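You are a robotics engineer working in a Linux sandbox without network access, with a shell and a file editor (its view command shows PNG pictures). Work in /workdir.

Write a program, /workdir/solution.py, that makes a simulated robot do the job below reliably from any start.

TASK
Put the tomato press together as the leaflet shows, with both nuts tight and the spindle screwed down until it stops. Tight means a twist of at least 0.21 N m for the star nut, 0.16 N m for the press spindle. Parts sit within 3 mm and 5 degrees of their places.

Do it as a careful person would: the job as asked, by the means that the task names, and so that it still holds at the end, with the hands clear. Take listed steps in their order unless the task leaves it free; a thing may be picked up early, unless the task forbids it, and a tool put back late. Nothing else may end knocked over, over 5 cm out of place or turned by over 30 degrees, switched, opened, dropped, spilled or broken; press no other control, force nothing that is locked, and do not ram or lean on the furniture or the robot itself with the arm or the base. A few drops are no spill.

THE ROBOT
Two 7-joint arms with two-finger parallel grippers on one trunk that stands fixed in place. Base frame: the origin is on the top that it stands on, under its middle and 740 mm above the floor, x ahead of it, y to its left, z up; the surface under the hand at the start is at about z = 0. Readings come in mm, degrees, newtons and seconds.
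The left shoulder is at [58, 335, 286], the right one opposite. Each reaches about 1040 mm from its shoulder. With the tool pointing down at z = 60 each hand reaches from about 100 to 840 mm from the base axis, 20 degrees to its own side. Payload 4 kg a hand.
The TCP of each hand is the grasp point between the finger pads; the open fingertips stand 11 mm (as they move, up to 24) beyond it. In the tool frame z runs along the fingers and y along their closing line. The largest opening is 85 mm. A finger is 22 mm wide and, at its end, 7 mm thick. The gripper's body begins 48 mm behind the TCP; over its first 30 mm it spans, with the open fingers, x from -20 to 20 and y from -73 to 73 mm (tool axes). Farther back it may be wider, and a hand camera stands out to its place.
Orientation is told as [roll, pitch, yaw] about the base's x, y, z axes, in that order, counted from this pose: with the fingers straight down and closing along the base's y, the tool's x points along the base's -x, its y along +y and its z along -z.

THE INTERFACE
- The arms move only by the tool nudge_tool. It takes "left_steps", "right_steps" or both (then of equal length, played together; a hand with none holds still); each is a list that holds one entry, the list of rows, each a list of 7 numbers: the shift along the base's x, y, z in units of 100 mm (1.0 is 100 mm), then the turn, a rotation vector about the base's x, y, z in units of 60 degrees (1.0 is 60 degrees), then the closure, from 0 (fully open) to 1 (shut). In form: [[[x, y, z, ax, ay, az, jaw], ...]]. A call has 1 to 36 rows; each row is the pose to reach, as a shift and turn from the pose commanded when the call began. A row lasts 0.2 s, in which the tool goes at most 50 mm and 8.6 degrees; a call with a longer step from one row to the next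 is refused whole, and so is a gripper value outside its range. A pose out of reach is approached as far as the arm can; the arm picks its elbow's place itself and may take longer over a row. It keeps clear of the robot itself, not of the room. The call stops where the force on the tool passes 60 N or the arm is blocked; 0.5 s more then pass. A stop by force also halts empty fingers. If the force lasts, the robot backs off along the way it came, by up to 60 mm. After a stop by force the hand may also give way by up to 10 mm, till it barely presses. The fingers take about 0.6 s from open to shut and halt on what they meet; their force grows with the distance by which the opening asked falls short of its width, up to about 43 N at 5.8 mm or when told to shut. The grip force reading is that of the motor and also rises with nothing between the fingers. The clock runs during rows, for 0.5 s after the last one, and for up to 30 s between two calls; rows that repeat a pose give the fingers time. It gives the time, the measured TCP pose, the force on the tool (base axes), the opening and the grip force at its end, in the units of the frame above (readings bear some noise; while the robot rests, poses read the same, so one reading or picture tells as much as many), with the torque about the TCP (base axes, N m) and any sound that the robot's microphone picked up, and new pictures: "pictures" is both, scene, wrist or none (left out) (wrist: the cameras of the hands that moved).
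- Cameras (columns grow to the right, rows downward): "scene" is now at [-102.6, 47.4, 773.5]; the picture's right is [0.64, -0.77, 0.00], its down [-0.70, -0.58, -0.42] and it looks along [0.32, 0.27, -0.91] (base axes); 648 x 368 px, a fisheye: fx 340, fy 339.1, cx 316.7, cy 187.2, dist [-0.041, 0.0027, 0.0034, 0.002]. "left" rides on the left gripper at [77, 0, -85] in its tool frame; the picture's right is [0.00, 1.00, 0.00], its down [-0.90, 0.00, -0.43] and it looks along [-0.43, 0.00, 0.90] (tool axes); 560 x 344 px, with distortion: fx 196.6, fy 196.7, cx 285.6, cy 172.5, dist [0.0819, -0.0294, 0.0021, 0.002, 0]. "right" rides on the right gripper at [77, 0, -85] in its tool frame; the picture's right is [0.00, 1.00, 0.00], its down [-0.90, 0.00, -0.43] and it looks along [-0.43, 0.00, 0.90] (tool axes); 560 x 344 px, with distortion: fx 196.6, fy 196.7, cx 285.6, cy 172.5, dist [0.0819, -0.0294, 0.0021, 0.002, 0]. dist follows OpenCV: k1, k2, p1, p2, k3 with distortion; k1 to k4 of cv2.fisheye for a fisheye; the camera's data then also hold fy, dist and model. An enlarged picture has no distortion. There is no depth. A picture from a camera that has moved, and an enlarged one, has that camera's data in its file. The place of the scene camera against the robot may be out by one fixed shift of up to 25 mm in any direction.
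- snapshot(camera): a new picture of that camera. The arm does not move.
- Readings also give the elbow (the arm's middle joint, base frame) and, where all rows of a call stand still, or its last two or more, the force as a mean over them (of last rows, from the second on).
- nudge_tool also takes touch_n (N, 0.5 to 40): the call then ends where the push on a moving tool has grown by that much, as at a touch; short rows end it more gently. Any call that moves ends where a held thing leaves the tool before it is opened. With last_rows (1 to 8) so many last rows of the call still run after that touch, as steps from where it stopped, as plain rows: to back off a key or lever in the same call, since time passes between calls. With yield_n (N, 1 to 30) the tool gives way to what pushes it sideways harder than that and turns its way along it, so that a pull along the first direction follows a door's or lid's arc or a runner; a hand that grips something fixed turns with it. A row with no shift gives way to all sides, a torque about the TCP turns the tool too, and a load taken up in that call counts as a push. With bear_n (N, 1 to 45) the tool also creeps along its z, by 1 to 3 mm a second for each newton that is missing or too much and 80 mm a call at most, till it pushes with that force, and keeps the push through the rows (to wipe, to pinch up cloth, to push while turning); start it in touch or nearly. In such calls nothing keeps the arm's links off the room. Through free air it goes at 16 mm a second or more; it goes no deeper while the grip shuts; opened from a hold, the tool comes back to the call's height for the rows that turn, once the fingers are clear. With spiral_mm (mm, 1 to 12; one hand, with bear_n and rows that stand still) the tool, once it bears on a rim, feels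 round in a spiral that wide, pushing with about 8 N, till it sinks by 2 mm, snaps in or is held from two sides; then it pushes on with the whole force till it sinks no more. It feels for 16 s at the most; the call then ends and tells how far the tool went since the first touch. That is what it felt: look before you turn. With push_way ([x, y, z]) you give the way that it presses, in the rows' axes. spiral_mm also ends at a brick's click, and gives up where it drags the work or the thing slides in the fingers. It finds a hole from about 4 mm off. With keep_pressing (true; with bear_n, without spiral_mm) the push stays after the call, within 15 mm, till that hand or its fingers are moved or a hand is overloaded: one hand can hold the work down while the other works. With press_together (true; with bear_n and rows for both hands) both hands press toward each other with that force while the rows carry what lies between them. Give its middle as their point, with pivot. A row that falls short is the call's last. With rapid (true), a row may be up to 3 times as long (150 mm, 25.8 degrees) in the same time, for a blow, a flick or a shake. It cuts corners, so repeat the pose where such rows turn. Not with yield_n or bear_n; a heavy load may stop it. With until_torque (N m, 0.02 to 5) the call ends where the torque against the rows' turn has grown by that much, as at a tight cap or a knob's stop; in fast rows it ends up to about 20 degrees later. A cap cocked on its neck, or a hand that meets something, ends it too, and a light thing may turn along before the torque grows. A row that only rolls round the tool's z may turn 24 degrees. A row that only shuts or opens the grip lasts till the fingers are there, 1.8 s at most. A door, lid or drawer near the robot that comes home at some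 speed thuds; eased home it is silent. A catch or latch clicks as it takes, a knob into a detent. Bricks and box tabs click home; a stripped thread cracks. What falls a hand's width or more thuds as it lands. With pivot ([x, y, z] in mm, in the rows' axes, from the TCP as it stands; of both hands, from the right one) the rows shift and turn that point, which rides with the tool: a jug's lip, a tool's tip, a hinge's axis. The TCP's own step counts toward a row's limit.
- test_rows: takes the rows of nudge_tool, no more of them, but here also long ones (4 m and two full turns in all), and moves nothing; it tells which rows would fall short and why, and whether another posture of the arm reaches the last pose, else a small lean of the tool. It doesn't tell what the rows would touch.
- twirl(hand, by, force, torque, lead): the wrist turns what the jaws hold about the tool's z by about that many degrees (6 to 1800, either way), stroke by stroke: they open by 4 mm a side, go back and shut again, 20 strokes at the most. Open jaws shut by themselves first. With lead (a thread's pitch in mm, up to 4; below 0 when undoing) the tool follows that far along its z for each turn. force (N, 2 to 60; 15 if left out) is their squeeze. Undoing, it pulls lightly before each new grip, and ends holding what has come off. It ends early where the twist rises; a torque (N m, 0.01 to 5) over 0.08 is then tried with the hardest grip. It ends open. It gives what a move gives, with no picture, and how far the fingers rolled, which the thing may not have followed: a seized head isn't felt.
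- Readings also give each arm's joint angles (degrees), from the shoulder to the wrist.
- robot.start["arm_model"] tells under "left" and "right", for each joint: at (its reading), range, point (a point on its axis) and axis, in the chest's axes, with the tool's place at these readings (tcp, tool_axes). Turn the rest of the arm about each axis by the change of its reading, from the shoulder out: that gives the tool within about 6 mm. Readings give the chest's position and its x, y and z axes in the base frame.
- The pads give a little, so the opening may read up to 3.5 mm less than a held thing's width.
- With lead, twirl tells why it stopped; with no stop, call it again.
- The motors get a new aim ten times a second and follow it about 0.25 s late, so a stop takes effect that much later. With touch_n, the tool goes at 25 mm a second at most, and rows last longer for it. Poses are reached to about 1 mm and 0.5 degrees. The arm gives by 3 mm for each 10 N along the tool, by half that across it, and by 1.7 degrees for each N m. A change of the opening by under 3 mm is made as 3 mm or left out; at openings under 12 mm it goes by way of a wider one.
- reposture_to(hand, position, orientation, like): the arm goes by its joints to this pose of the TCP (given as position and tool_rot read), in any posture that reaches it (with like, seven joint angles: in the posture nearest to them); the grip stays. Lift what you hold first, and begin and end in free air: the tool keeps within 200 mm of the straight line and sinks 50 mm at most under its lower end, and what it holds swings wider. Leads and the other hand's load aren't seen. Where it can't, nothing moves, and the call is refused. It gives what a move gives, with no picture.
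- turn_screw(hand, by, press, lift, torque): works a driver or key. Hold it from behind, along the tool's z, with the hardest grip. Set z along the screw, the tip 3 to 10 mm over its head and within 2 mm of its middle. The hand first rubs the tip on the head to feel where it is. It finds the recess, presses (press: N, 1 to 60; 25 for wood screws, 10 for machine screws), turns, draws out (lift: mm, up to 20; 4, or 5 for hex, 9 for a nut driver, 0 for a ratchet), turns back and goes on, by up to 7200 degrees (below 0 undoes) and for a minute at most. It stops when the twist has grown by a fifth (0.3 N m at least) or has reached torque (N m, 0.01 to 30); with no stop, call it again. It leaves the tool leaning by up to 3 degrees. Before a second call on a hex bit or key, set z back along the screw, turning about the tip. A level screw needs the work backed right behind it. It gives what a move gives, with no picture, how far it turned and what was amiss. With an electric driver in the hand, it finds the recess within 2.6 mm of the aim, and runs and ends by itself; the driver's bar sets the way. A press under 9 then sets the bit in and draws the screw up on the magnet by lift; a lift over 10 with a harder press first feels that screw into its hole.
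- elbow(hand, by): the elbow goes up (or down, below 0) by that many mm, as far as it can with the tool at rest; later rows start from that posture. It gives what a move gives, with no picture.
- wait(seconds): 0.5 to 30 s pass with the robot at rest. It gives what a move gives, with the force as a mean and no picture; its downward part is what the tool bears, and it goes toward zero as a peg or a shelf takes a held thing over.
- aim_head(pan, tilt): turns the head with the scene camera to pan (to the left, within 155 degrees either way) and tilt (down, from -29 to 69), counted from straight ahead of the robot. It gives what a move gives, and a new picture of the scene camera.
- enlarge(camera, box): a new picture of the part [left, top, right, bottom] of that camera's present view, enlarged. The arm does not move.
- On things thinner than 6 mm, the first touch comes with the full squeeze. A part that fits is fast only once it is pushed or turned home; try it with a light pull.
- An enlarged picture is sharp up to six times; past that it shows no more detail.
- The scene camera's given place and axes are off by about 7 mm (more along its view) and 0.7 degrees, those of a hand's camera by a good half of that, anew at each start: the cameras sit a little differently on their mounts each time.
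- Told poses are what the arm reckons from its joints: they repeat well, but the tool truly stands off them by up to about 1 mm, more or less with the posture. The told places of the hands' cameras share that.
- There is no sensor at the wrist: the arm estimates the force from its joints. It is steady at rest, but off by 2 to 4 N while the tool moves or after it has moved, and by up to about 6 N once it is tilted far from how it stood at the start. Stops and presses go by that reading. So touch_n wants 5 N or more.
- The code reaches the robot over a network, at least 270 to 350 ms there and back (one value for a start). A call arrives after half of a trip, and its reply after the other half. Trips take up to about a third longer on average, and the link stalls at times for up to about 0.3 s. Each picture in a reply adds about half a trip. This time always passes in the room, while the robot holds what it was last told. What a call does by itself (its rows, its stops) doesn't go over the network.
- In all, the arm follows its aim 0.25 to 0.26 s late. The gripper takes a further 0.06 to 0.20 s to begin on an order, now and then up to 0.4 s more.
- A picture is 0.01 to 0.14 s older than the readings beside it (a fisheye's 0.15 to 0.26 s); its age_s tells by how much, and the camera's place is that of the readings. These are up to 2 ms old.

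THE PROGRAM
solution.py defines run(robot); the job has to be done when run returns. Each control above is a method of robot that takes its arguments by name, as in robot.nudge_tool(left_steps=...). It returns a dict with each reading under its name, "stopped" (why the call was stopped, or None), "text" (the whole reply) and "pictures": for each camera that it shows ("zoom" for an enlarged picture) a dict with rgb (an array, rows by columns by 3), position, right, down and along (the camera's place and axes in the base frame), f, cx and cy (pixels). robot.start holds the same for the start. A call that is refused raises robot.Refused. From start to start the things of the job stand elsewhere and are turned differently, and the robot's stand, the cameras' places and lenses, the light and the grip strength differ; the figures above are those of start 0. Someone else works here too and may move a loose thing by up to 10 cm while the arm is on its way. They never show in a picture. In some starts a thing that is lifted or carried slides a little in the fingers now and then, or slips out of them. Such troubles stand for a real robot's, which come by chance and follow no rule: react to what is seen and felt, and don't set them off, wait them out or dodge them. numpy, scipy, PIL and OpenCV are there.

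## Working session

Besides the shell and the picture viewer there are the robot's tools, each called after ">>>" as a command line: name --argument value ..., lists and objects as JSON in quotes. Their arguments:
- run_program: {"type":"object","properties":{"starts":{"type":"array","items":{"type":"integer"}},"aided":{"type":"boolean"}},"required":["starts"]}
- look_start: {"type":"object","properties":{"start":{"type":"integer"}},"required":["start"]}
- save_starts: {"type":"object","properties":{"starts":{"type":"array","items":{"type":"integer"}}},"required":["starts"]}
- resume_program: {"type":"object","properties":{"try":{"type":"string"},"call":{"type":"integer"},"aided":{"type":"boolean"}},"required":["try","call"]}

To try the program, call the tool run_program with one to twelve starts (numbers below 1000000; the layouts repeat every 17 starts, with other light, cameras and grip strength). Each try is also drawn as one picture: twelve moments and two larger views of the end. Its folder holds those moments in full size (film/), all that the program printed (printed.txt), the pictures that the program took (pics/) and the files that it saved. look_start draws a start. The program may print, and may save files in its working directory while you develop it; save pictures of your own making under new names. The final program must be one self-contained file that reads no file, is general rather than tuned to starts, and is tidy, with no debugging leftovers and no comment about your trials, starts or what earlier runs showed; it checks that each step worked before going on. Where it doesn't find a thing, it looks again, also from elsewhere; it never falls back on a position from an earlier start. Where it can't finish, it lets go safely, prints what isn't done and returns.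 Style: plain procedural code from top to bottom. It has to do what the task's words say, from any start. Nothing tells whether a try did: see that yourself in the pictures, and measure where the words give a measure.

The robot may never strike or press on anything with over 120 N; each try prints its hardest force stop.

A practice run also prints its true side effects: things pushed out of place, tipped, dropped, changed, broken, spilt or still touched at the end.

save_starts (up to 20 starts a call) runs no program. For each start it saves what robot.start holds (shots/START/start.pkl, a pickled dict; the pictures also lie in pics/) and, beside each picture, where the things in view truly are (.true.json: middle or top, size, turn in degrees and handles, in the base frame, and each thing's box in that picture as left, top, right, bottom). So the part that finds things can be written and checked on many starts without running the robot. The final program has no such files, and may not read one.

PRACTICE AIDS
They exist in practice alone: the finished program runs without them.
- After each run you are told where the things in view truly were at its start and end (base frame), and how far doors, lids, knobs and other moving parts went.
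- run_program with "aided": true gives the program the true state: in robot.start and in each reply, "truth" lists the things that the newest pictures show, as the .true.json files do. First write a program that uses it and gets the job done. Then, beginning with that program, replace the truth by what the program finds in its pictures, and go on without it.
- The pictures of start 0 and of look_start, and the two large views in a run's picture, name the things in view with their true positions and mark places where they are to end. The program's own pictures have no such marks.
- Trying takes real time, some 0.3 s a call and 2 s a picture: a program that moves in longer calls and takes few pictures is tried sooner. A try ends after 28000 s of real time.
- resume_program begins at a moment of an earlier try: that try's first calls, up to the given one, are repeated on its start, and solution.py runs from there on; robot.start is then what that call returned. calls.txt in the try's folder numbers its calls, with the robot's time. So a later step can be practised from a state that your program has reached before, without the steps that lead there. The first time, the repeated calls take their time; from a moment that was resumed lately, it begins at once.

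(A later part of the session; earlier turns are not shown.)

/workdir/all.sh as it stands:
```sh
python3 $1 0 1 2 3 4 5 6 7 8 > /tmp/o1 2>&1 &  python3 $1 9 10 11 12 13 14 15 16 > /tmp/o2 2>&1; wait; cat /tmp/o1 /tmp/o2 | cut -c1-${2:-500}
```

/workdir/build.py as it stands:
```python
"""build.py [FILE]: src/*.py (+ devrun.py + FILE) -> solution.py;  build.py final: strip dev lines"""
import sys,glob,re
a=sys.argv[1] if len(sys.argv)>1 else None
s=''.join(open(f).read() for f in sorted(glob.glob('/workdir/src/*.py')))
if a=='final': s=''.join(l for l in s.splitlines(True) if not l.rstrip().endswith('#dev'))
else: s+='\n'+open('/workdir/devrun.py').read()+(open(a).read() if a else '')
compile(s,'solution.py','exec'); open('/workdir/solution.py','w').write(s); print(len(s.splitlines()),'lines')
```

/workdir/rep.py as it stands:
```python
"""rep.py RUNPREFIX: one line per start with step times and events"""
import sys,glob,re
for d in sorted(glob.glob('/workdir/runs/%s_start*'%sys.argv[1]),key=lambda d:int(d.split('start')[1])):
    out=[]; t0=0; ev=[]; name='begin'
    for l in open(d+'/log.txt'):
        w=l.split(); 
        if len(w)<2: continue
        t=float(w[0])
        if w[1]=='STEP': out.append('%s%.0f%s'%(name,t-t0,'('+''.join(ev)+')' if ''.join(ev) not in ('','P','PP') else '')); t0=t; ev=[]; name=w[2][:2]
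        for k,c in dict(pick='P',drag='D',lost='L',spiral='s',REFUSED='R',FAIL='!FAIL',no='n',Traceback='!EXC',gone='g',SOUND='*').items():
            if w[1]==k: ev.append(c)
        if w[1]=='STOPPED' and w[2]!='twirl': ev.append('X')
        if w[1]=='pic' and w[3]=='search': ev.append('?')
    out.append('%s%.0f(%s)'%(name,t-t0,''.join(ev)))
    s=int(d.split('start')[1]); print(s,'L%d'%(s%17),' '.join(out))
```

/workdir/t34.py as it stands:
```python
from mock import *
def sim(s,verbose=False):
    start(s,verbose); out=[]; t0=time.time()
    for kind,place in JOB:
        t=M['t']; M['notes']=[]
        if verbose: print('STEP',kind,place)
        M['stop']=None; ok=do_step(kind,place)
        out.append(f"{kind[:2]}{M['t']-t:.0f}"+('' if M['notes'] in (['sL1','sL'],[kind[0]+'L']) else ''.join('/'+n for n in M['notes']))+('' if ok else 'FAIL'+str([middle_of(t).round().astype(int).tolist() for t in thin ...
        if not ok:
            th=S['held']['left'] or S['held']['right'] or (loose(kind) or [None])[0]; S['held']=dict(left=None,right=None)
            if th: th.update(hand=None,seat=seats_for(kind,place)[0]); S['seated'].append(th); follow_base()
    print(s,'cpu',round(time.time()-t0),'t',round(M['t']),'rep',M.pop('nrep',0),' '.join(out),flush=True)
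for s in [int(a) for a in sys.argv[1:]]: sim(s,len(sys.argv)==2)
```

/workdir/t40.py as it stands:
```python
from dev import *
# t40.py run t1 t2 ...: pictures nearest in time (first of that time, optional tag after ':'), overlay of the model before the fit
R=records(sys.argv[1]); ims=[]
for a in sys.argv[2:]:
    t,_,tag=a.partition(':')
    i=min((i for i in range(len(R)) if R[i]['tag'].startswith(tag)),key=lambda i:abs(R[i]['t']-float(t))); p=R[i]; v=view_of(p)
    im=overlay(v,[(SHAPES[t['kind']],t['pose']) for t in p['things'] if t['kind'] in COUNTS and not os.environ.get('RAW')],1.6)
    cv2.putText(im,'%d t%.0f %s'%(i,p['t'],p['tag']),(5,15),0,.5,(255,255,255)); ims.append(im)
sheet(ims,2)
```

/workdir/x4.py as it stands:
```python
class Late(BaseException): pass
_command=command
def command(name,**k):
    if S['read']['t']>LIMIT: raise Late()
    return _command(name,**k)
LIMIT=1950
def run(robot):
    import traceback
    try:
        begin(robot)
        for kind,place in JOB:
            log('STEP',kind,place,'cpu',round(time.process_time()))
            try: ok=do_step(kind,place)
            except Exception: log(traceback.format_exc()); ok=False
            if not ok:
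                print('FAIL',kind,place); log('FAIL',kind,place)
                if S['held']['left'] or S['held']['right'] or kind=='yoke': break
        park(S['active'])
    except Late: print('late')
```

```bash
cd /workdir; sh all.sh t34.py 330 2>&1 | tail -30 | cut -c1-220
```

```text
0 cpu 44 t 1287 rep 41 pl57/pL1/pL bl33 st31 st65 st58 st57 st83/sL2/sL1/sL st55 st56 st59 st81/sL2/sL1/sL st111/drag/drag/drag/sL1/sL ho55/hL1/hL yo56/yL1/yL nu120 nu114 sp155
1 cpu 18 t 1257 rep 27 pl48 bl27 st30 st31 st58 st74/sL2/sL1/sL st82/sL2/sL1/sL st83/sL2/sL1/sL st81/sL2/sL1/sL st85/sL2/sL1/sL st83/sL2/sL1/sL st66 ho27 yo26 nu166/nL1/nL1/nL nu107 sp142
2 cpu 20 t 1259 rep 50 pl52 bl75/bR1/bL st32 st95/sL2/sL1/sL st54 st65 st93/sL2/sL1/sL st64 st57 st59 st60/sL1/sL/short4 st57 ho62/hL1/hL yo30 nu111 nu107 sp145
3 cpu 25 t 1282 rep 24 pl71/pR1/pL bl23 st33 st57 st55 st78/sL2/sL1/sL st63 st75/sL2/sL1/sL st78/sL2/sL1/sL st55 st129/yL1/sL2/sL1/sL st73/drag/sL1/sL ho28 yo33 nu139/nL1/nL nu110 sp141
4 cpu 21 t 1477 rep 93 pl115/pR1/pL bl121/bR1/bL st42 st78 st86/sL2/sL1/sL st81/sL2/sL1/sL st64 st67 st57 st83/sL2/sL1/sL st63 st89/sL2/sL1/sL ho79/hL/hL yo27 nu116 nu109 sp160
5 cpu 17 t 1234 rep 29 pl36 bl29 st67 st59 st63 st52 st64 st90/sL2/sL1/sL st54 st78/sL2/sL1/sL st63 st102/yL1/sL2/sL1/sL ho27 yo27 nu117 nu121 sp144
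6 cpu 16 t 1245 rep 21 pl47/shift[41. 17.]/pL bl49/bL1/bL st58 st60 st61 st59 st54 st56 st78/sL2/sL1/sL st87/sL2/sL1/sL st57 st76/sL2/sL1/sL ho30 yo27 nu139/nL1/nL nu112 sp153
7 cpu 26 t 1325 rep 47 pl48 bl27 st66 st82/sL2/sL1/sL st58 st59 st76/sL2/sL1/sL st66 st63 st125/yL1/sL2/sL1/sL st116/drag/sL2/sL1/sL st72/drag/sL1/sL ho56/hL1/hL yo27 nu120 nu111 sp112
8 cpu 12 t 1124 rep 27 pl28 bl30 st27 st28 st60 st53 st78/sL2/sL1/sL st55 st63 st61 st80/sL2/sL1/sL st67 ho28 yo27 nu142/nL1/nL nu111 sp146
9 cpu 15 t 1188 rep 33 pl31 bl24 st31 st59 st63 st61 st89/sL2/sL1/sL st83/sL2/sL1/sL st58 st74/sL2/sL1/sL st60 st62 ho56/hL1/hL yo38 nu111 nu107 sp141
10 cpu 17 t 1035 rep 21 pl31 bl28 st39 st29 st26 st27 st30 st55 st73/sL2/sL1/sL st58 st57 st74/drag/sL1/sL ho56/hL1/hL yo27 nu111 nu119 sp156
11 cpu 18 t 1232 rep 35 pl34 bl28 st57 st56 st83/sL2/sL1/sL st56 st57 st68 st61 st88/sL2/sL1/sL st63 st77/drag/sL1/sL ho59/hL1/hL yo26 nu117 nu120 sp142
12 cpu 28 t 1247 rep 33 pl29 bl32 st68 st62 st56 st58 st69 st83/sL2/sL1/sL st54 st53 st109/yL1/sL2/sL1/sL st58 ho60/hL1/hL yo27 nu131/nL1/nL nu108 sp151
13 cpu 19 t 1260 rep 30 pl38 bl41 st53 st56 st77/sL2/sL1/sL st75/sL2/sL1/sL st62 st72/sL2/sL1/sL st80/sL2/sL1/sL st55 st60 st73/drag/sL1/sL ho32 yo59/yL1/yL nu124 nu124 sp138
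14 cpu 19 t 1147 rep 28 pl30 bl28 st61 st61 st58 st76/sL2/sL1/sL st67 st87/sL2/sL1/sL st80/sL2/sL1/sL st80/sL2/sL1/sL st59 st75/drag/sL1/sL ho56/hL1/hL yo27 nu114 nu0/search/search/search/searchFAIL[] sp148
15 cpu 19 t 1266 rep 44 pl49 bl72/bR1/bL st67 st56 st54 st57 st88/sL2/sL1/sL st79/sL2/sL1/sL st75/sL2/sL1/sL st59 st60 st85/drag/sL1/sL ho28 yo27 nu148/nR1/nL nu111 sp111
16 cpu 18 t 1245 rep 34 pl28 bl70/bL1/bL st35 st28 st55 st55 st85/sL2/sL1/sL st66 st79/sL2/sL1/sL st77/sL2/sL1/sL st83/sL2/sL1/sL st59 ho29 yo26 nu160/nR1/nL nu120 sp149
```

```bash
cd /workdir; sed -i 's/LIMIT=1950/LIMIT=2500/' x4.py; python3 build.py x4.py
```

```text
2325 lines
```

>>> run_program --starts '[36,42,44,48,50,34]' --aided true

```text
start 36: the program ran to its end; ended at 1747 s after 707 calls; force stops 0; side effects: none; picture: runs/017_start36/film.png
truly, at the start (base frame, mm): press base middle [322.0, 300.0, 56.0], turned -135.0 degrees; basket stave middle [614.0, 721.0, 5.0], turned -178.0 degrees; basket stave middle [304.0, 619.0, 5.0], turned -92.0 degrees; basket stave middle [370.0, 559.0, 5.0], turned -69.0 degrees; basket stave middle [340.0, 707.0, 50.0], turned -98.0 degrees; basket stave middle [720.0, 313.0, 5.0], turned -140.0 degrees; basket stave middle [685.0, 605.0, 5.0], turned -168.0 degrees; basket stave middle [501.0, 447.0, 21.0], turned -123.0 degrees; basket stave middle [598.0, 362.0, 5.0], turned 56.0 degrees; basket stave middle [437.0, 770.0, 5.0], turned 86.0 degrees; basket stave middle [774.0, 434.0, 5.0], turned 126.0 degrees; pressing plate middle [-133.0, 194.0, 34.0], turned 53.0 degrees; thrust block middle [48.0, -111.0, 23.0], turned -86.0 degrees; basket hoop middle [100.0, 167.0, 8.0], turned -144.0 degrees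; press yoke middle [583.0, 435.0, 32.0], turned -135.0 degrees; star nut middle [480.0, 193.0, 11.0], turned -38.0 degrees
truly, at the end (base frame, mm): press base middle [322.0, 300.0, 56.0], turned -135.0 degrees; basket stave middle [320.0, 353.0, 68.0], turned -171.0 degrees; basket stave middle [339.0, 232.0, 68.0], turned -171.0 degrees; basket stave middle [372.0, 249.0, 68.0], turned -135.0 degrees; basket stave middle [301.0, 238.0, 68.0], turned 153.0 degrees; basket stave middle [357.0, 347.0, 68.0], turned 153.0 degrees; basket stave middle [286.0, 335.0, 68.0], turned -135.0 degrees; basket stave middle [275.0, 265.0, 68.0], turned 117.0 degrees; basket stave middle [390.0, 283.0, 68.0], turned -99.0 degrees; basket stave middle [384.0, 320.0, 68.0], turned -63.0 degrees; basket stave middle [269.0, 302.0, 68.0], turned 81.0 degrees; pressing plate middle [329.0, 293.0, 52.0], turned -172.0 degrees; thrust block middle [329.0, 292.0, 98.0], turned 34.0 degrees; basket hoop middle [329.0, 293.0, 112.0], turned -7.0 degrees; press yoke middle [330.0, 292.0, 120.0], turned 45.0 degrees; star nut middle [425.0, 388.0, 111.0], turned -65.0 degrees

start 42: the program ran to its end; ended at 1879 s after 740 calls; force stops 0; side effects: none; picture: runs/017_start42/film.png
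truly, at the start (base frame, mm): press base middle [266.0, 490.0, 56.0], turned -90.0 degrees; basket stave middle [156.0, 1006.0, 5.0], turned 124.0 degrees; basket stave middle [310.0, 771.0, 5.0], turned 170.0 degrees; basket stave middle [87.0, 593.0, 5.0], turned 36.0 degrees; basket stave middle [457.0, 649.0, 50.0], turned 104.0 degrees; basket stave middle [405.0, 605.0, 5.0], turned 175.0 degrees; basket stave middle [132.0, 917.0, 5.0], turned 5.0 degrees; basket stave middle [129.0, 736.0, 5.0], turned 169.0 degrees; basket stave middle [317.0, 740.0, 15.0], turned 23.0 degrees; basket stave middle [413.0, 511.0, 50.0], turned 168.0 degrees; basket stave middle [101.0, 465.0, 5.0], turned -135.0 degrees; pressing plate middle [242.0, 10.0, 34.0], turned -155.0 degrees; thrust block middle [523.0, 144.0, 23.0], turned 40.0 degrees; basket hoop middle [214.0, 205.0, 8.0], turned -86.0 degrees; press yoke middle [410.0, 833.0, 32.0], turned 87.0 degrees; star nut middle [384.0, 274.0, 11.0], turned 177.0 degrees
truly, at the end (base frame, mm): press base middle [266.0, 490.0, 56.0], turned -90.0 degrees; basket stave middle [257.0, 431.0, 68.0], turned 162.0 degrees; basket stave middle [215.0, 490.0, 68.0], turned -90.0 degrees; basket stave middle [326.0, 525.0, 68.0], turned 126.0 degrees; basket stave middle [325.0, 454.0, 68.0], turned 54.0 degrees; basket stave middle [227.0, 526.0, 68.0], turned -126.0 degrees; basket stave middle [227.0, 454.0, 68.0], turned 126.0 degrees; basket stave middle [257.0, 548.0, 68.0], turned -162.0 degrees; basket stave middle [295.0, 548.0, 68.0], turned -18.0 degrees; basket stave middle [295.0, 432.0, 68.0], turned -162.0 degrees; basket stave middle [338.0, 490.0, 68.0], turned -90.0 degrees; pressing plate middle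 [276.0, 490.0, 52.0], turned -65.0 degrees; thrust block middle [275.0, 490.0, 98.0], turned 100.0 degrees; basket hoop middle [276.0, 489.0, 112.0], turned -54.0 degrees; press yoke middle [276.0, 489.0, 120.0], turned 90.0 degrees; star nut middle [276.0, 355.0, 111.0], turned -1.0 degrees

start 44: the program ran to its end; ended at 1454 s after 577 calls; force stops 0; side effects: none; picture: runs/017_start44/film.png
truly, at the start (base frame, mm): press base middle [193.0, 593.0, 56.0], turned -78.0 degrees; basket stave middle [-1.0, 845.0, 5.0], turned 7.0 degrees; basket stave middle [287.0, 793.0, 50.0], turned 122.0 degrees; basket stave middle [61.0, 711.0, 5.0], turned 37.0 degrees; basket stave middle [63.0, 925.0, 50.0], turned -25.0 degrees; basket stave middle [279.0, 1082.0, 5.0], turned 48.0 degrees; basket stave middle [64.0, 763.0, 50.0], turned 166.0 degrees; basket stave middle [95.0, 1054.0, 5.0], turned 123.0 degrees; basket stave middle [95.0, 989.0, 5.0], turned 150.0 degrees; basket stave middle [208.0, 1068.0, 50.0], turned -84.0 degrees; basket stave middle [113.0, 797.0, 50.0], turned -170.0 degrees; pressing plate middle [149.0, 155.0, 34.0], turned 47.0 degrees; thrust block middle [387.0, 99.0, 23.0], turned 117.0 degrees; basket hoop middle [240.0, 330.0, 8.0], turned -90.0 degrees; press yoke middle [402.0, 768.0, 32.0], turned 84.0 degrees; star nut middle [455.0, 270.0, 11.0], turned 159.0 degrees
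truly, at the end (base frame, mm): press base middle [193.0, 593.0, 56.0], turned -78.0 degrees; basket stave middle [148.0, 620.0, 68.0], turned -114.0 degrees; basket stave middle [263.0, 607.0, 68.0], turned 102.0 degrees; basket stave middle [173.0, 648.0, 68.0], turned -150.0 degrees; basket stave middle [245.0, 640.0, 68.0], turned -42.0 degrees; basket stave middle [196.0, 534.0, 68.0], turned -6.0 degrees; basket stave middle [233.0, 542.0, 68.0], turned 30.0 degrees; basket stave middle [162.0, 550.0, 68.0], turned 138.0 degrees; basket stave middle [143.0, 582.0, 68.0], turned 102.0 degrees; basket stave middle [210.0, 655.0, 68.0], turned -6.0 degrees; basket stave middle [259.0, 569.0, 68.0], turned -114.0 degrees; pressing plate middle [203.0, 594.0, 52.0], turned 163.0 degrees; thrust block middle [203.0, 594.0, 98.0], turned -144.0 degrees; basket hoop middle [204.0, 594.0, 112.0], turned -18.0 degrees; press yoke middle [203.0, 595.0, 120.0], turned 102.0 degrees; star nut middle [176.0, 727.0, 111.0], turned -142.0 degrees

start 48: the program ran to its end; ended at 2344 s after 1002 calls; force stops 0; side effects: none; picture: runs/017_start48/film.png
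truly, at the start (base frame, mm): press base middle [266.0, 590.0, 56.0], turned -90.0 degrees; basket stave middle [236.0, 786.0, 31.0], turned 9.0 degrees; basket stave middle [270.0, 1133.0, 5.0], turned 42.0 degrees; basket stave middle [409.0, 744.0, 5.0], turned -135.0 degrees; basket stave middle [412.0, 664.0, 5.0], turned -103.0 degrees; basket stave middle [399.0, 899.0, 5.0], turned -10.0 degrees; basket stave middle [73.0, 970.0, 5.0], turned 10.0 degrees; basket stave middle [134.0, 1030.0, 5.0], turned -15.0 degrees; basket stave middle [112.0, 653.0, 5.0], turned 110.0 degrees; basket stave middle [106.0, 465.0, 5.0], turned -152.0 degrees; basket stave middle [152.0, 853.0, 5.0], turned -2.0 degrees; pressing plate middle [146.0, 176.0, 34.0], turned 171.0 degrees; thrust block middle [356.0, 158.0, 23.0], turned -59.0 degrees; basket hoop middle [240.0, 330.0, 8.0], turned -90.0 degrees; press yoke middle [326.0, 909.0, 32.0], turned -91.0 degrees; star nut middle [425.0, 444.0, 11.0], turned -40.0 degrees
truly, at the end (base frame, mm): press base middle [266.0, 590.0, 56.0], turned -90.0 degrees; basket stave middle [326.0, 553.0, 68.0], turned 54.0 degrees; basket stave middle [226.0, 554.0, 68.0], turned 126.0 degrees; basket stave middle [295.0, 648.0, 68.0], turned 162.0 degrees; basket stave middle [325.0, 625.0, 68.0], turned -54.0 degrees; basket stave middle [227.0, 625.0, 68.0], turned 54.0 degrees; basket stave middle [257.0, 647.0, 68.0], turned 18.0 degrees; basket stave middle [216.0, 590.0, 68.0], turned -90.0 degrees; basket stave middle [338.0, 590.0, 68.0], turned 90.0 degrees; basket stave middle [295.0, 531.0, 68.0], turned -162.0 degrees; basket stave middle [257.0, 532.0, 68.0], turned -18.0 degrees; pressing plate middle [275.0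, 591.0, 52.0], turned -84.0 degrees; thrust block middle [274.0, 592.0, 98.0], turned 19.0 degrees; basket hoop middle [278.0, 588.0, 112.0], turned -30.0 degrees; press yoke middle [275.0, 589.0, 120.0], turned 90.0 degrees; star nut middle [276.0, 455.0, 111.0], turned -50.0 degrees
FAIL spindle 0

start 50: the program ran to its end; ended at 1886 s after 764 calls; force stops 0; side effects: none; picture: runs/017_start50/film.png
truly, at the start (base frame, mm): press base middle [393.0, 300.0, 56.0], turned -135.0 degrees; basket stave middle [566.0, 438.0, 50.0], turned 113.0 degrees; basket stave middle [653.0, 726.0, 5.0], turned 29.0 degrees; basket stave middle [536.0, 672.0, 5.0], turned -41.0 degrees; basket stave middle [473.0, 579.0, 50.0], turned 59.0 degrees; basket stave middle [518.0, 205.0, 5.0], turned -104.0 degrees; basket stave middle [651.0, 347.0, 10.0], turned -155.0 degrees; basket stave middle [701.0, 404.0, 5.0], turned -103.0 degrees; basket stave middle [317.0, 499.0, 5.0], turned -92.0 degrees; basket stave middle [607.0, 310.0, 5.0], turned -15.0 degrees; basket stave middle [421.0, 515.0, 5.0], turned 36.0 degrees; pressing plate middle [172.0, -151.0, 34.0], turned -175.0 degrees; thrust block middle [28.0, 242.0, 23.0], turned -5.0 degrees; basket hoop middle [188.0, 158.0, 8.0], turned -137.0 degrees; press yoke middle [654.0, 435.0, 32.0], turned -135.0 degrees; star nut middle [345.0, -71.0, 11.0], turned 107.0 degrees
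truly, at the end (base frame, mm): press base middle [393.0, 300.0, 56.0], turned -135.0 degrees; basket stave middle [409.0, 233.0, 68.0], turned -171.0 degrees; basket stave middle [346.0, 265.0, 68.0], turned -63.0 degrees; basket stave middle [391.0, 353.0, 68.0], turned 9.0 degrees; basket stave middle [372.0, 239.0, 68.0], turned -27.0 degrees; basket stave middle [454.0, 320.0, 68.0], turned 117.0 degrees; basket stave middle [357.0, 336.0, 68.0], turned -135.0 degrees; basket stave middle [340.0, 303.0, 68.0], turned -99.0 degrees; basket stave middle [443.0, 250.0, 68.0], turned -135.0 degrees; basket stave middle [428.0, 347.0, 68.0], turned -27.0 degrees; basket stave middle [460.0, 283.0, 68.0], turned 81.0 degrees; pressing plate middle [399.0, 293.0, 52.0], turned -100.0 degrees; thrust block middle [399.0, 293.0, 98.0], turned 115.0 degrees; basket hoop middle [400.0, 294.0, 112.0], turned -139.0 degrees; press yoke middle [400.0, 294.0, 120.0], turned -135.0 degrees; star nut middle [305.0, 197.0, 111.0], turned -66.0 degrees

start 34: the program ran to its end; ended at 2436 s after 878 calls; force stops 0; side effects: press stave4 on the floor; picture: runs/017_start34/film.png
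truly, at the start (base frame, mm): press base middle [209.0, 643.0, 56.0], turned -95.0 degrees; basket stave middle [393.0, 845.0, 5.0], turned 146.0 degrees; basket stave middle [291.0, 1078.0, 5.0], turned 65.0 degrees; basket stave middle [384.0, 699.0, 50.0], turned 117.0 degrees; basket stave middle [35.0, 890.0, 5.0], turned -133.0 degrees; basket stave middle [10.0, 999.0, 5.0], turned 133.0 degrees; basket stave middle [352.0, 1081.0, 11.0], turned 0.0 degrees; basket stave middle [390.0, 1029.0, 5.0], turned 7.0 degrees; basket stave middle [315.0, 952.0, 10.0], turned -141.0 degrees; basket stave middle [434.0, 787.0, 5.0], turned 21.0 degrees; basket stave middle [357.0, 960.0, 5.0], turned -132.0 degrees; pressing plate middle [67.0, 215.0, 34.0], turned 88.0 degrees; thrust block middle [234.0, 164.0, 23.0], turned 86.0 degrees; basket hoop middle [230.0, 361.0, 8.0], turned -96.0 degrees; press yoke middle [197.0, 1166.0, 32.0], turned 6.0 degrees; star nut middle [368.0, 607.0, 11.0], turned 131.0 degrees
truly, at the end (base frame, mm): press base middle [209.0, 643.0, 56.0], turned -95.0 degrees; basket stave middle [272.0, 673.0, 68.0], turned 121.0 degrees; basket stave middle [167.0, 610.0, 68.0], turned 121.0 degrees; basket stave middle [233.0, 582.0, 68.0], turned -167.0 degrees; basket stave middle [265.0, 601.0, 68.0], turned -131.0 degrees; basket stave middle [158.0, 647.0, 68.0], turned 85.0 degrees; basket stave middle [173.0, 682.0, 68.0], turned 49.0 degrees; basket stave middle [206.0, 702.0, 68.0], turned -167.0 degrees; basket stave middle [280.0, 636.0, 68.0], turned 85.0 degrees; basket stave middle [243.0, 698.0, 68.0], turned 157.0 degrees; pressing plate middle [219.0, 641.0, 52.0], turned -108.0 degrees; thrust block middle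 [219.0, 641.0, 98.0], turned -174.0 degrees; basket hoop middle [219.0, 642.0, 112.0], turned -110.0 degrees; press yoke middle [219.0, 642.0, 120.0], turned -95.0 degrees; star nut middle [231.0, 776.0, 111.0], turned -134.0 degrees; star nut middle [207.0, 507.0, 111.0], turned -85.0 degrees
FAIL stave 9
```

```bash
cd /workdir; python3 rep.py 017 | cut -c1-900
```

```text
34 L0 begin58 pl77(PgP) bl36 st32 st70 st60(PgP) st97(PPP) st169(PXL*ggPP) st61 st57 st134(PPgPP) st108(DgDgPP) st571(?????g??????????Pg???????????????????????????????????????????????????????????????????????????gPgg!FAIL) ho84(PgP) yo71(PPXs) nu239 nu230 sp277(PPXLPP)
36 L2 begin52 pl71 bl79 st32 st76(PgP) st58 st99(PPgP) st73 st62 st77 st62 st71(PgP) st114(PPP) ho68(PgP) yo30 nu256(PXs) nu227 sp235(gPP)
42 L8 begin60 pl45 bl32 st29 st30 st66 st59 st69 st78(gPP) st63(PgP) st70 st114(PPXLPgP) st185(PPXLPXLPPP) ho37(gggP) yo36(PXs) nu365 nu293(????????????????????PP) sp243(PPP)
44 L10 begin58 pl47 bl31 st39(gP) st30 st28 st29 st60 st66 st82(PPP) st66 st59 st69 ho59 yo30 nu237 nu225 sp234(PP)
48 L14 begin50 pl46 bl31 st63 st59 st65(gPP) st82(PPP) st69 st151(PP*gPgPP) st81(PPP) st93(PPP) st58 st82(gDPP) ho62 yo53(Ps) nu257(PgP) nu232(?????P) sp797(gPPXsL??????????????????????????????????????????????????????????????????????????????????????????g??????????????????????????????????????????????????????????????????????????????????????????!FAIL)
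50 L16 begin58 pl47 bl79(gPP) st33 st30 st60 st61(gPP) st91(PggPgP) st76 st85(PPP) st98(PPgP) st172(PggPXLgPX*LgPP) st70(PgP) ho33 yo53(PXsXs) nu229 nu395(?????PPX*L?????PP) sp211(PP)
```

```bash
cd /workdir; cat lg.sh; grep -n "STEP\|lost\|FAIL" runs/017_start34/log.txt | cut -c1-100 | tr '\n' ';'; echo; grep -n "STEP\|lost\|FAIL" runs/017_start48/log.txt | cut -c1-100 | tr '\n' ';'
```

```text
# lg.sh RUN [from] [to] [width]: the log in short
grep -v "pic \|   fit\|cand\|task l\|by joints\|  feel\|lifted\|  gap\|  base\|SOUND\|  load\|STOPPED twirl" runs/$1/log.txt | awk -v a=${2:-0} -v b=${3:-99999} '$1>=a && $1<=b' | sed 's/stopped: the twist at the wrist rose to the torque asked for/TQ/; s/TRUE-est/T/; s/  */ /g' | cut -c1-${4:-120}
55:58 STEP plate 0 cpu 16;105:135 STEP block 0 cpu 19;133:171 STEP stave 0 cpu 21;159:203 STEP stave 1 cpu 22;207:273 STEP stave 2 cpu 25;253:333 STEP stave 3 cpu 28;314:430 STEP stave 4 cpu 34;327:446   lost stave 0.0;696:599 STEP stave 5 cpu 105;739:660 STEP stave 6 cpu 108;782:717 STEP stave 7 cpu 111;862:851 STEP stave 8 cpu 119;927:959 STEP stave 9 cpu 137;3832:1530 FAIL stave 9;3833:1530 STEP hoop 0 cpu 597;3875:1614 STEP yoke 0 cpu 601;3918:1685 STEP nut 0 cpu 604;3953:1924 STEP nut 1 cpu 607;3988:2154 STEP spindle 0 cpu 609;4016:2210   lost spindle 0.3;
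54:50 STEP plate 0 cpu 16;82:96 STEP block 0 cpu 18;108:127 STEP stave 0 cpu 19;156:190 STEP stave 1 cpu 23;203:249 STEP stave 2 cpu 26;256:314 STEP stave 3 cpu 30;319:396 STEP stave 4 cpu 35;358:465 STEP stave 5 cpu 38;465:616 STEP stave 6 cpu 47;519:697 STEP stave 7 cpu 52;581:790 STEP stave 8 cpu 58;622:848 STEP stave 9 cpu 61;680:930 STEP hoop 0 cpu 68;723:992 STEP yoke 0 cpu 72;748:1045 STEP nut 0 cpu 74;800:1302 STEP nut 1 cpu 77;843:1534 STEP spindle 0 cpu 80;891:1666   lost spindle 61.6;4077:2331 FAIL spindle 0;
```

```bash
cd /workdir; ls -la --time-style=full-iso runs/017_start*/log.txt runs/017_start*/film.png | awk '{print $7,$9}'; sh lg.sh 017_start48 1534 1760 200 | head -70
```

```text
00:00:00.000000000 runs/017_start34/film.png
21:32:14.339325395 runs/017_start34/log.txt
00:00:00.000000000 runs/017_start36/film.png
20:52:25.819211209 runs/017_start36/log.txt
00:00:00.000000000 runs/017_start42/film.png
21:07:30.519254459 runs/017_start42/log.txt
00:00:00.000000000 runs/017_start44/film.png
20:41:43.679180511 runs/017_start44/log.txt
00:00:00.000000000 runs/017_start48/film.png
21:39:55.179347426 runs/017_start48/log.txt
00:00:00.000000000 runs/017_start50/film.png
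21:23:01.567298969 runs/017_start50/log.txt
1534 sits [ 0.4 0.7 -0.5] 0.4 support 0.85 T [-1.2 1.3 -0.1] yaw 44.0 tilt 0 z [100.0, 122.0]
1534 STEP spindle 0 cpu 80
1543 gone holder [344. 240.6 17.5] shown 1.00 own 0.48 bare 0.24
1543 pick spindle left [378.8 322.4 17.9] aim 1 lean 20.0 open 64 
1590 pick spindle left [ 52.6 768.3 17.9] aim None lean 71.6 open 64 
1614 seat height 8.5
1635 STOPPED nudge_tool stopped in row 3 (left hand): it sank and bears again, or is held from two sides; the commanded pose is now the measured one
1635 spiral stopped in row 3 (left hand): it sank and bears again, or is held from two sides; the commanded pose is now the measured one [ 9.9 14.2 -39.3]
1663 twirl fingers rolled: 310.0 | strokes: 2 | stopped: the grip shut on nothing [ 8.6 10.1 185.5] [-94.5 17.9 -45.3 117.9 2.5 47. 44.7] 
1666 sits [-0.3 0.2 0.5] 0.3 support 0.20 
1666 lost spindle 61.6
1709 fallen spindle [312. 571.7 103.7] 11.7 0.59 0.15 
```

```bash
cd /workdir; sh lg.sh 017_start34 425 610 170 | head -70; sh lg.sh 017_start34 955 1130 150 | head -40
```

```text
426 seat height 0.2
430 sits [-0.4 -0. 0.5] 0.6 support 0.97 T [ 0.8 -0.9 -0.1] yaw 121.0 tilt 180 z [18.0, 118.0]
430 STEP stave 4 cpu 34
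437 pick stave left [ 9.9 998.5 5. ] aim 1 lean 33.0 open 43 T [ 0.1 0.5 -0. ] yaw 133.0 tilt 90 z [0.0, 10.0]
446 STOPPED nudge_tool stopped in row 12 (left hand): the held thing left the tool; the commanded pose is now the measured one
446 lost stave 0.0
459 fallen stave [181.7 653.6 100.4] 62.3 0.66 0.21 T [ 51.3 -71.6 -32.4] yaw -167.0 tilt 0 z [18.0, 118.0]
480 gone stave [181.7 653.6 100.4] shown 0.60 own 0.50 bare 0.00
480 fallen stave [196.1 602.9 102.6] 68.1 0.80 0.19 T [ 36.9 -20.9 -34.6] yaw -167.0 tilt 0 z [18.0, 118.0]
507 gone stave [196.1 602.9 102.6] shown 1.00 own 0.17 bare 0.33
544 pick stave left [356.3 960. 5. ] aim 1 lean 33.0 open 43 T [ 0.7 0. -0. ] yaw -132.0 tilt 90 z [0.0, 10.0]
572 pick stave left [2.000e-01 7.285e+02 5.000e+01] aim None lean 0.0 open 21 
596 seat height 0.6
599 sits [0.2 0. 1.1] 0.5 support 0.90 T [-0.1 -0. 0.3] yaw 157.0 tilt 180 z [18.0, 118.0]
599 STEP stave 5 cpu 105
608 pick stave left [311.7 952.8 5. ] aim 1 lean 33.0 open 43 T [ 0.3 -0.8 -0. ] yaw -140.0 tilt 90 z [0.0, 10.0]
956 seat height 0.0
959 sits [0.3 0.5 0.6] 0.3 support 0.97 T [ 0.8 -0.2 0.1] yaw 121.0 tilt 0 z [18.0, 118.0]
959 STEP stave 9 cpu 137
962 gone holder [297.3 333.6 17.5] shown 0.86 own 0.06 bare 0.28
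962 new holder score 0.40
1015 fallen stave [279.7 664.9 113.8] 30.0 0.74 0.14 T [ -7.7 8.1 -45.8] yaw 121.0 tilt 180 z [18.0, 118.0]
1048 pick stave left [279.7 664.9 113.8] aim None lean 30.0 open 16 T [ -7.7 8.1 -45.8] yaw 121.0 tilt 180 z [18.0, 118.0]
1068 gone stave [279.7 664.9 113.8] shown 0.50 own 0.67 bare 0.00
```

```bash
cd /workdir; awk '$1>=1590 && $1<=1667' runs/017_start48/log.txt | cut -c1-200; python3 t40.py 017_start48 1603:check 1607:check 1607:locate 1666:insp 1709 
```

```text
1590     pic 230 examine
1590    fit spindle [ 52.6 768.3  17.9] tilt 71.6 blur 0.48 support 0.51 shown 1.00 own 1.00 bare 0.00
1590  pick spindle left [ 52.6 768.3  17.9] aim None lean 71.6 open 64 
1594   feel  [-0.   0.1  0.8] [-1.1 -1.4  0.2]
1596   gap 53.6 [-1.7 -0.9  0.9] [-0.6  0.2  0.7]
1597   lifted 53.6 [-2.  -1.2 -3.1] [0.21, -0.27, -0.08]
1606     pic 231 check_load
1606   load spindle [ 2.3 -0.2  3. ] [ 0.1  2.7 -0. ] support 0.44 
1606     pic 232 locate_press
1606   base [ 0.2 -1.  -0.3] [-0.  0. -0.] -0.3 support 0.75 TRUE-est [0.3 2.2 0.2] yaw -90.0 tilt 0 z [0.0, 112.0]
1610   feel  [-0.3 -0.6 -0.4] [ 0.7  0.2 -0.9]
1610     pic 233 check_load
1610   load spindle [ 1.   0.2 -2.1] [ 2.   1.9 -0. ] support 0.47 
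1610     pic 234 locate_press
1610   base [-0.1  0.  -0.2] [-0.   0.  -0.1] -0.2 support 0.79 TRUE-est [0.3 2.2 0.2] yaw -90.0 tilt 0 z [0.0, 112.0]
1614   feel stopped in row 2  [ 0.2  0.9 26.4] [-0.4 -0.3  0.7]
1614   seat height 8.5
1635   STOPPED nudge_tool stopped in row 3 (left hand): it sank and bears again, or is held from two sides; the commanded pose is now the measured one
1635   spiral stopped in row 3 (left hand): it sank and bears again, or is held from two sides; the commanded pose is now the measured one [  9.9  14.2 -39.3]
1663   STOPPED twirl the grip shut on nothing
1663   twirl fingers rolled: 310.0 | strokes: 2 | stopped: the grip shut on nothing [  8.6  10.1 185.5] [-94.5  17.9 -45.3 117.9   2.5  47.   44.7] 
1666     pic 235 locate_press
1666   base [-2.2  3.3  0. ] [-0.  -0.  -0.1] 0.0 support 0.76 TRUE-est [ 2.6 -1.1 -0.1] yaw -90.0 tilt 0 z [0.0, 112.0]
1666     pic 236 inspect
1666   sits [-0.3  0.2  0.5] 0.3 support 0.20 
1666   lost spindle 61.6
```

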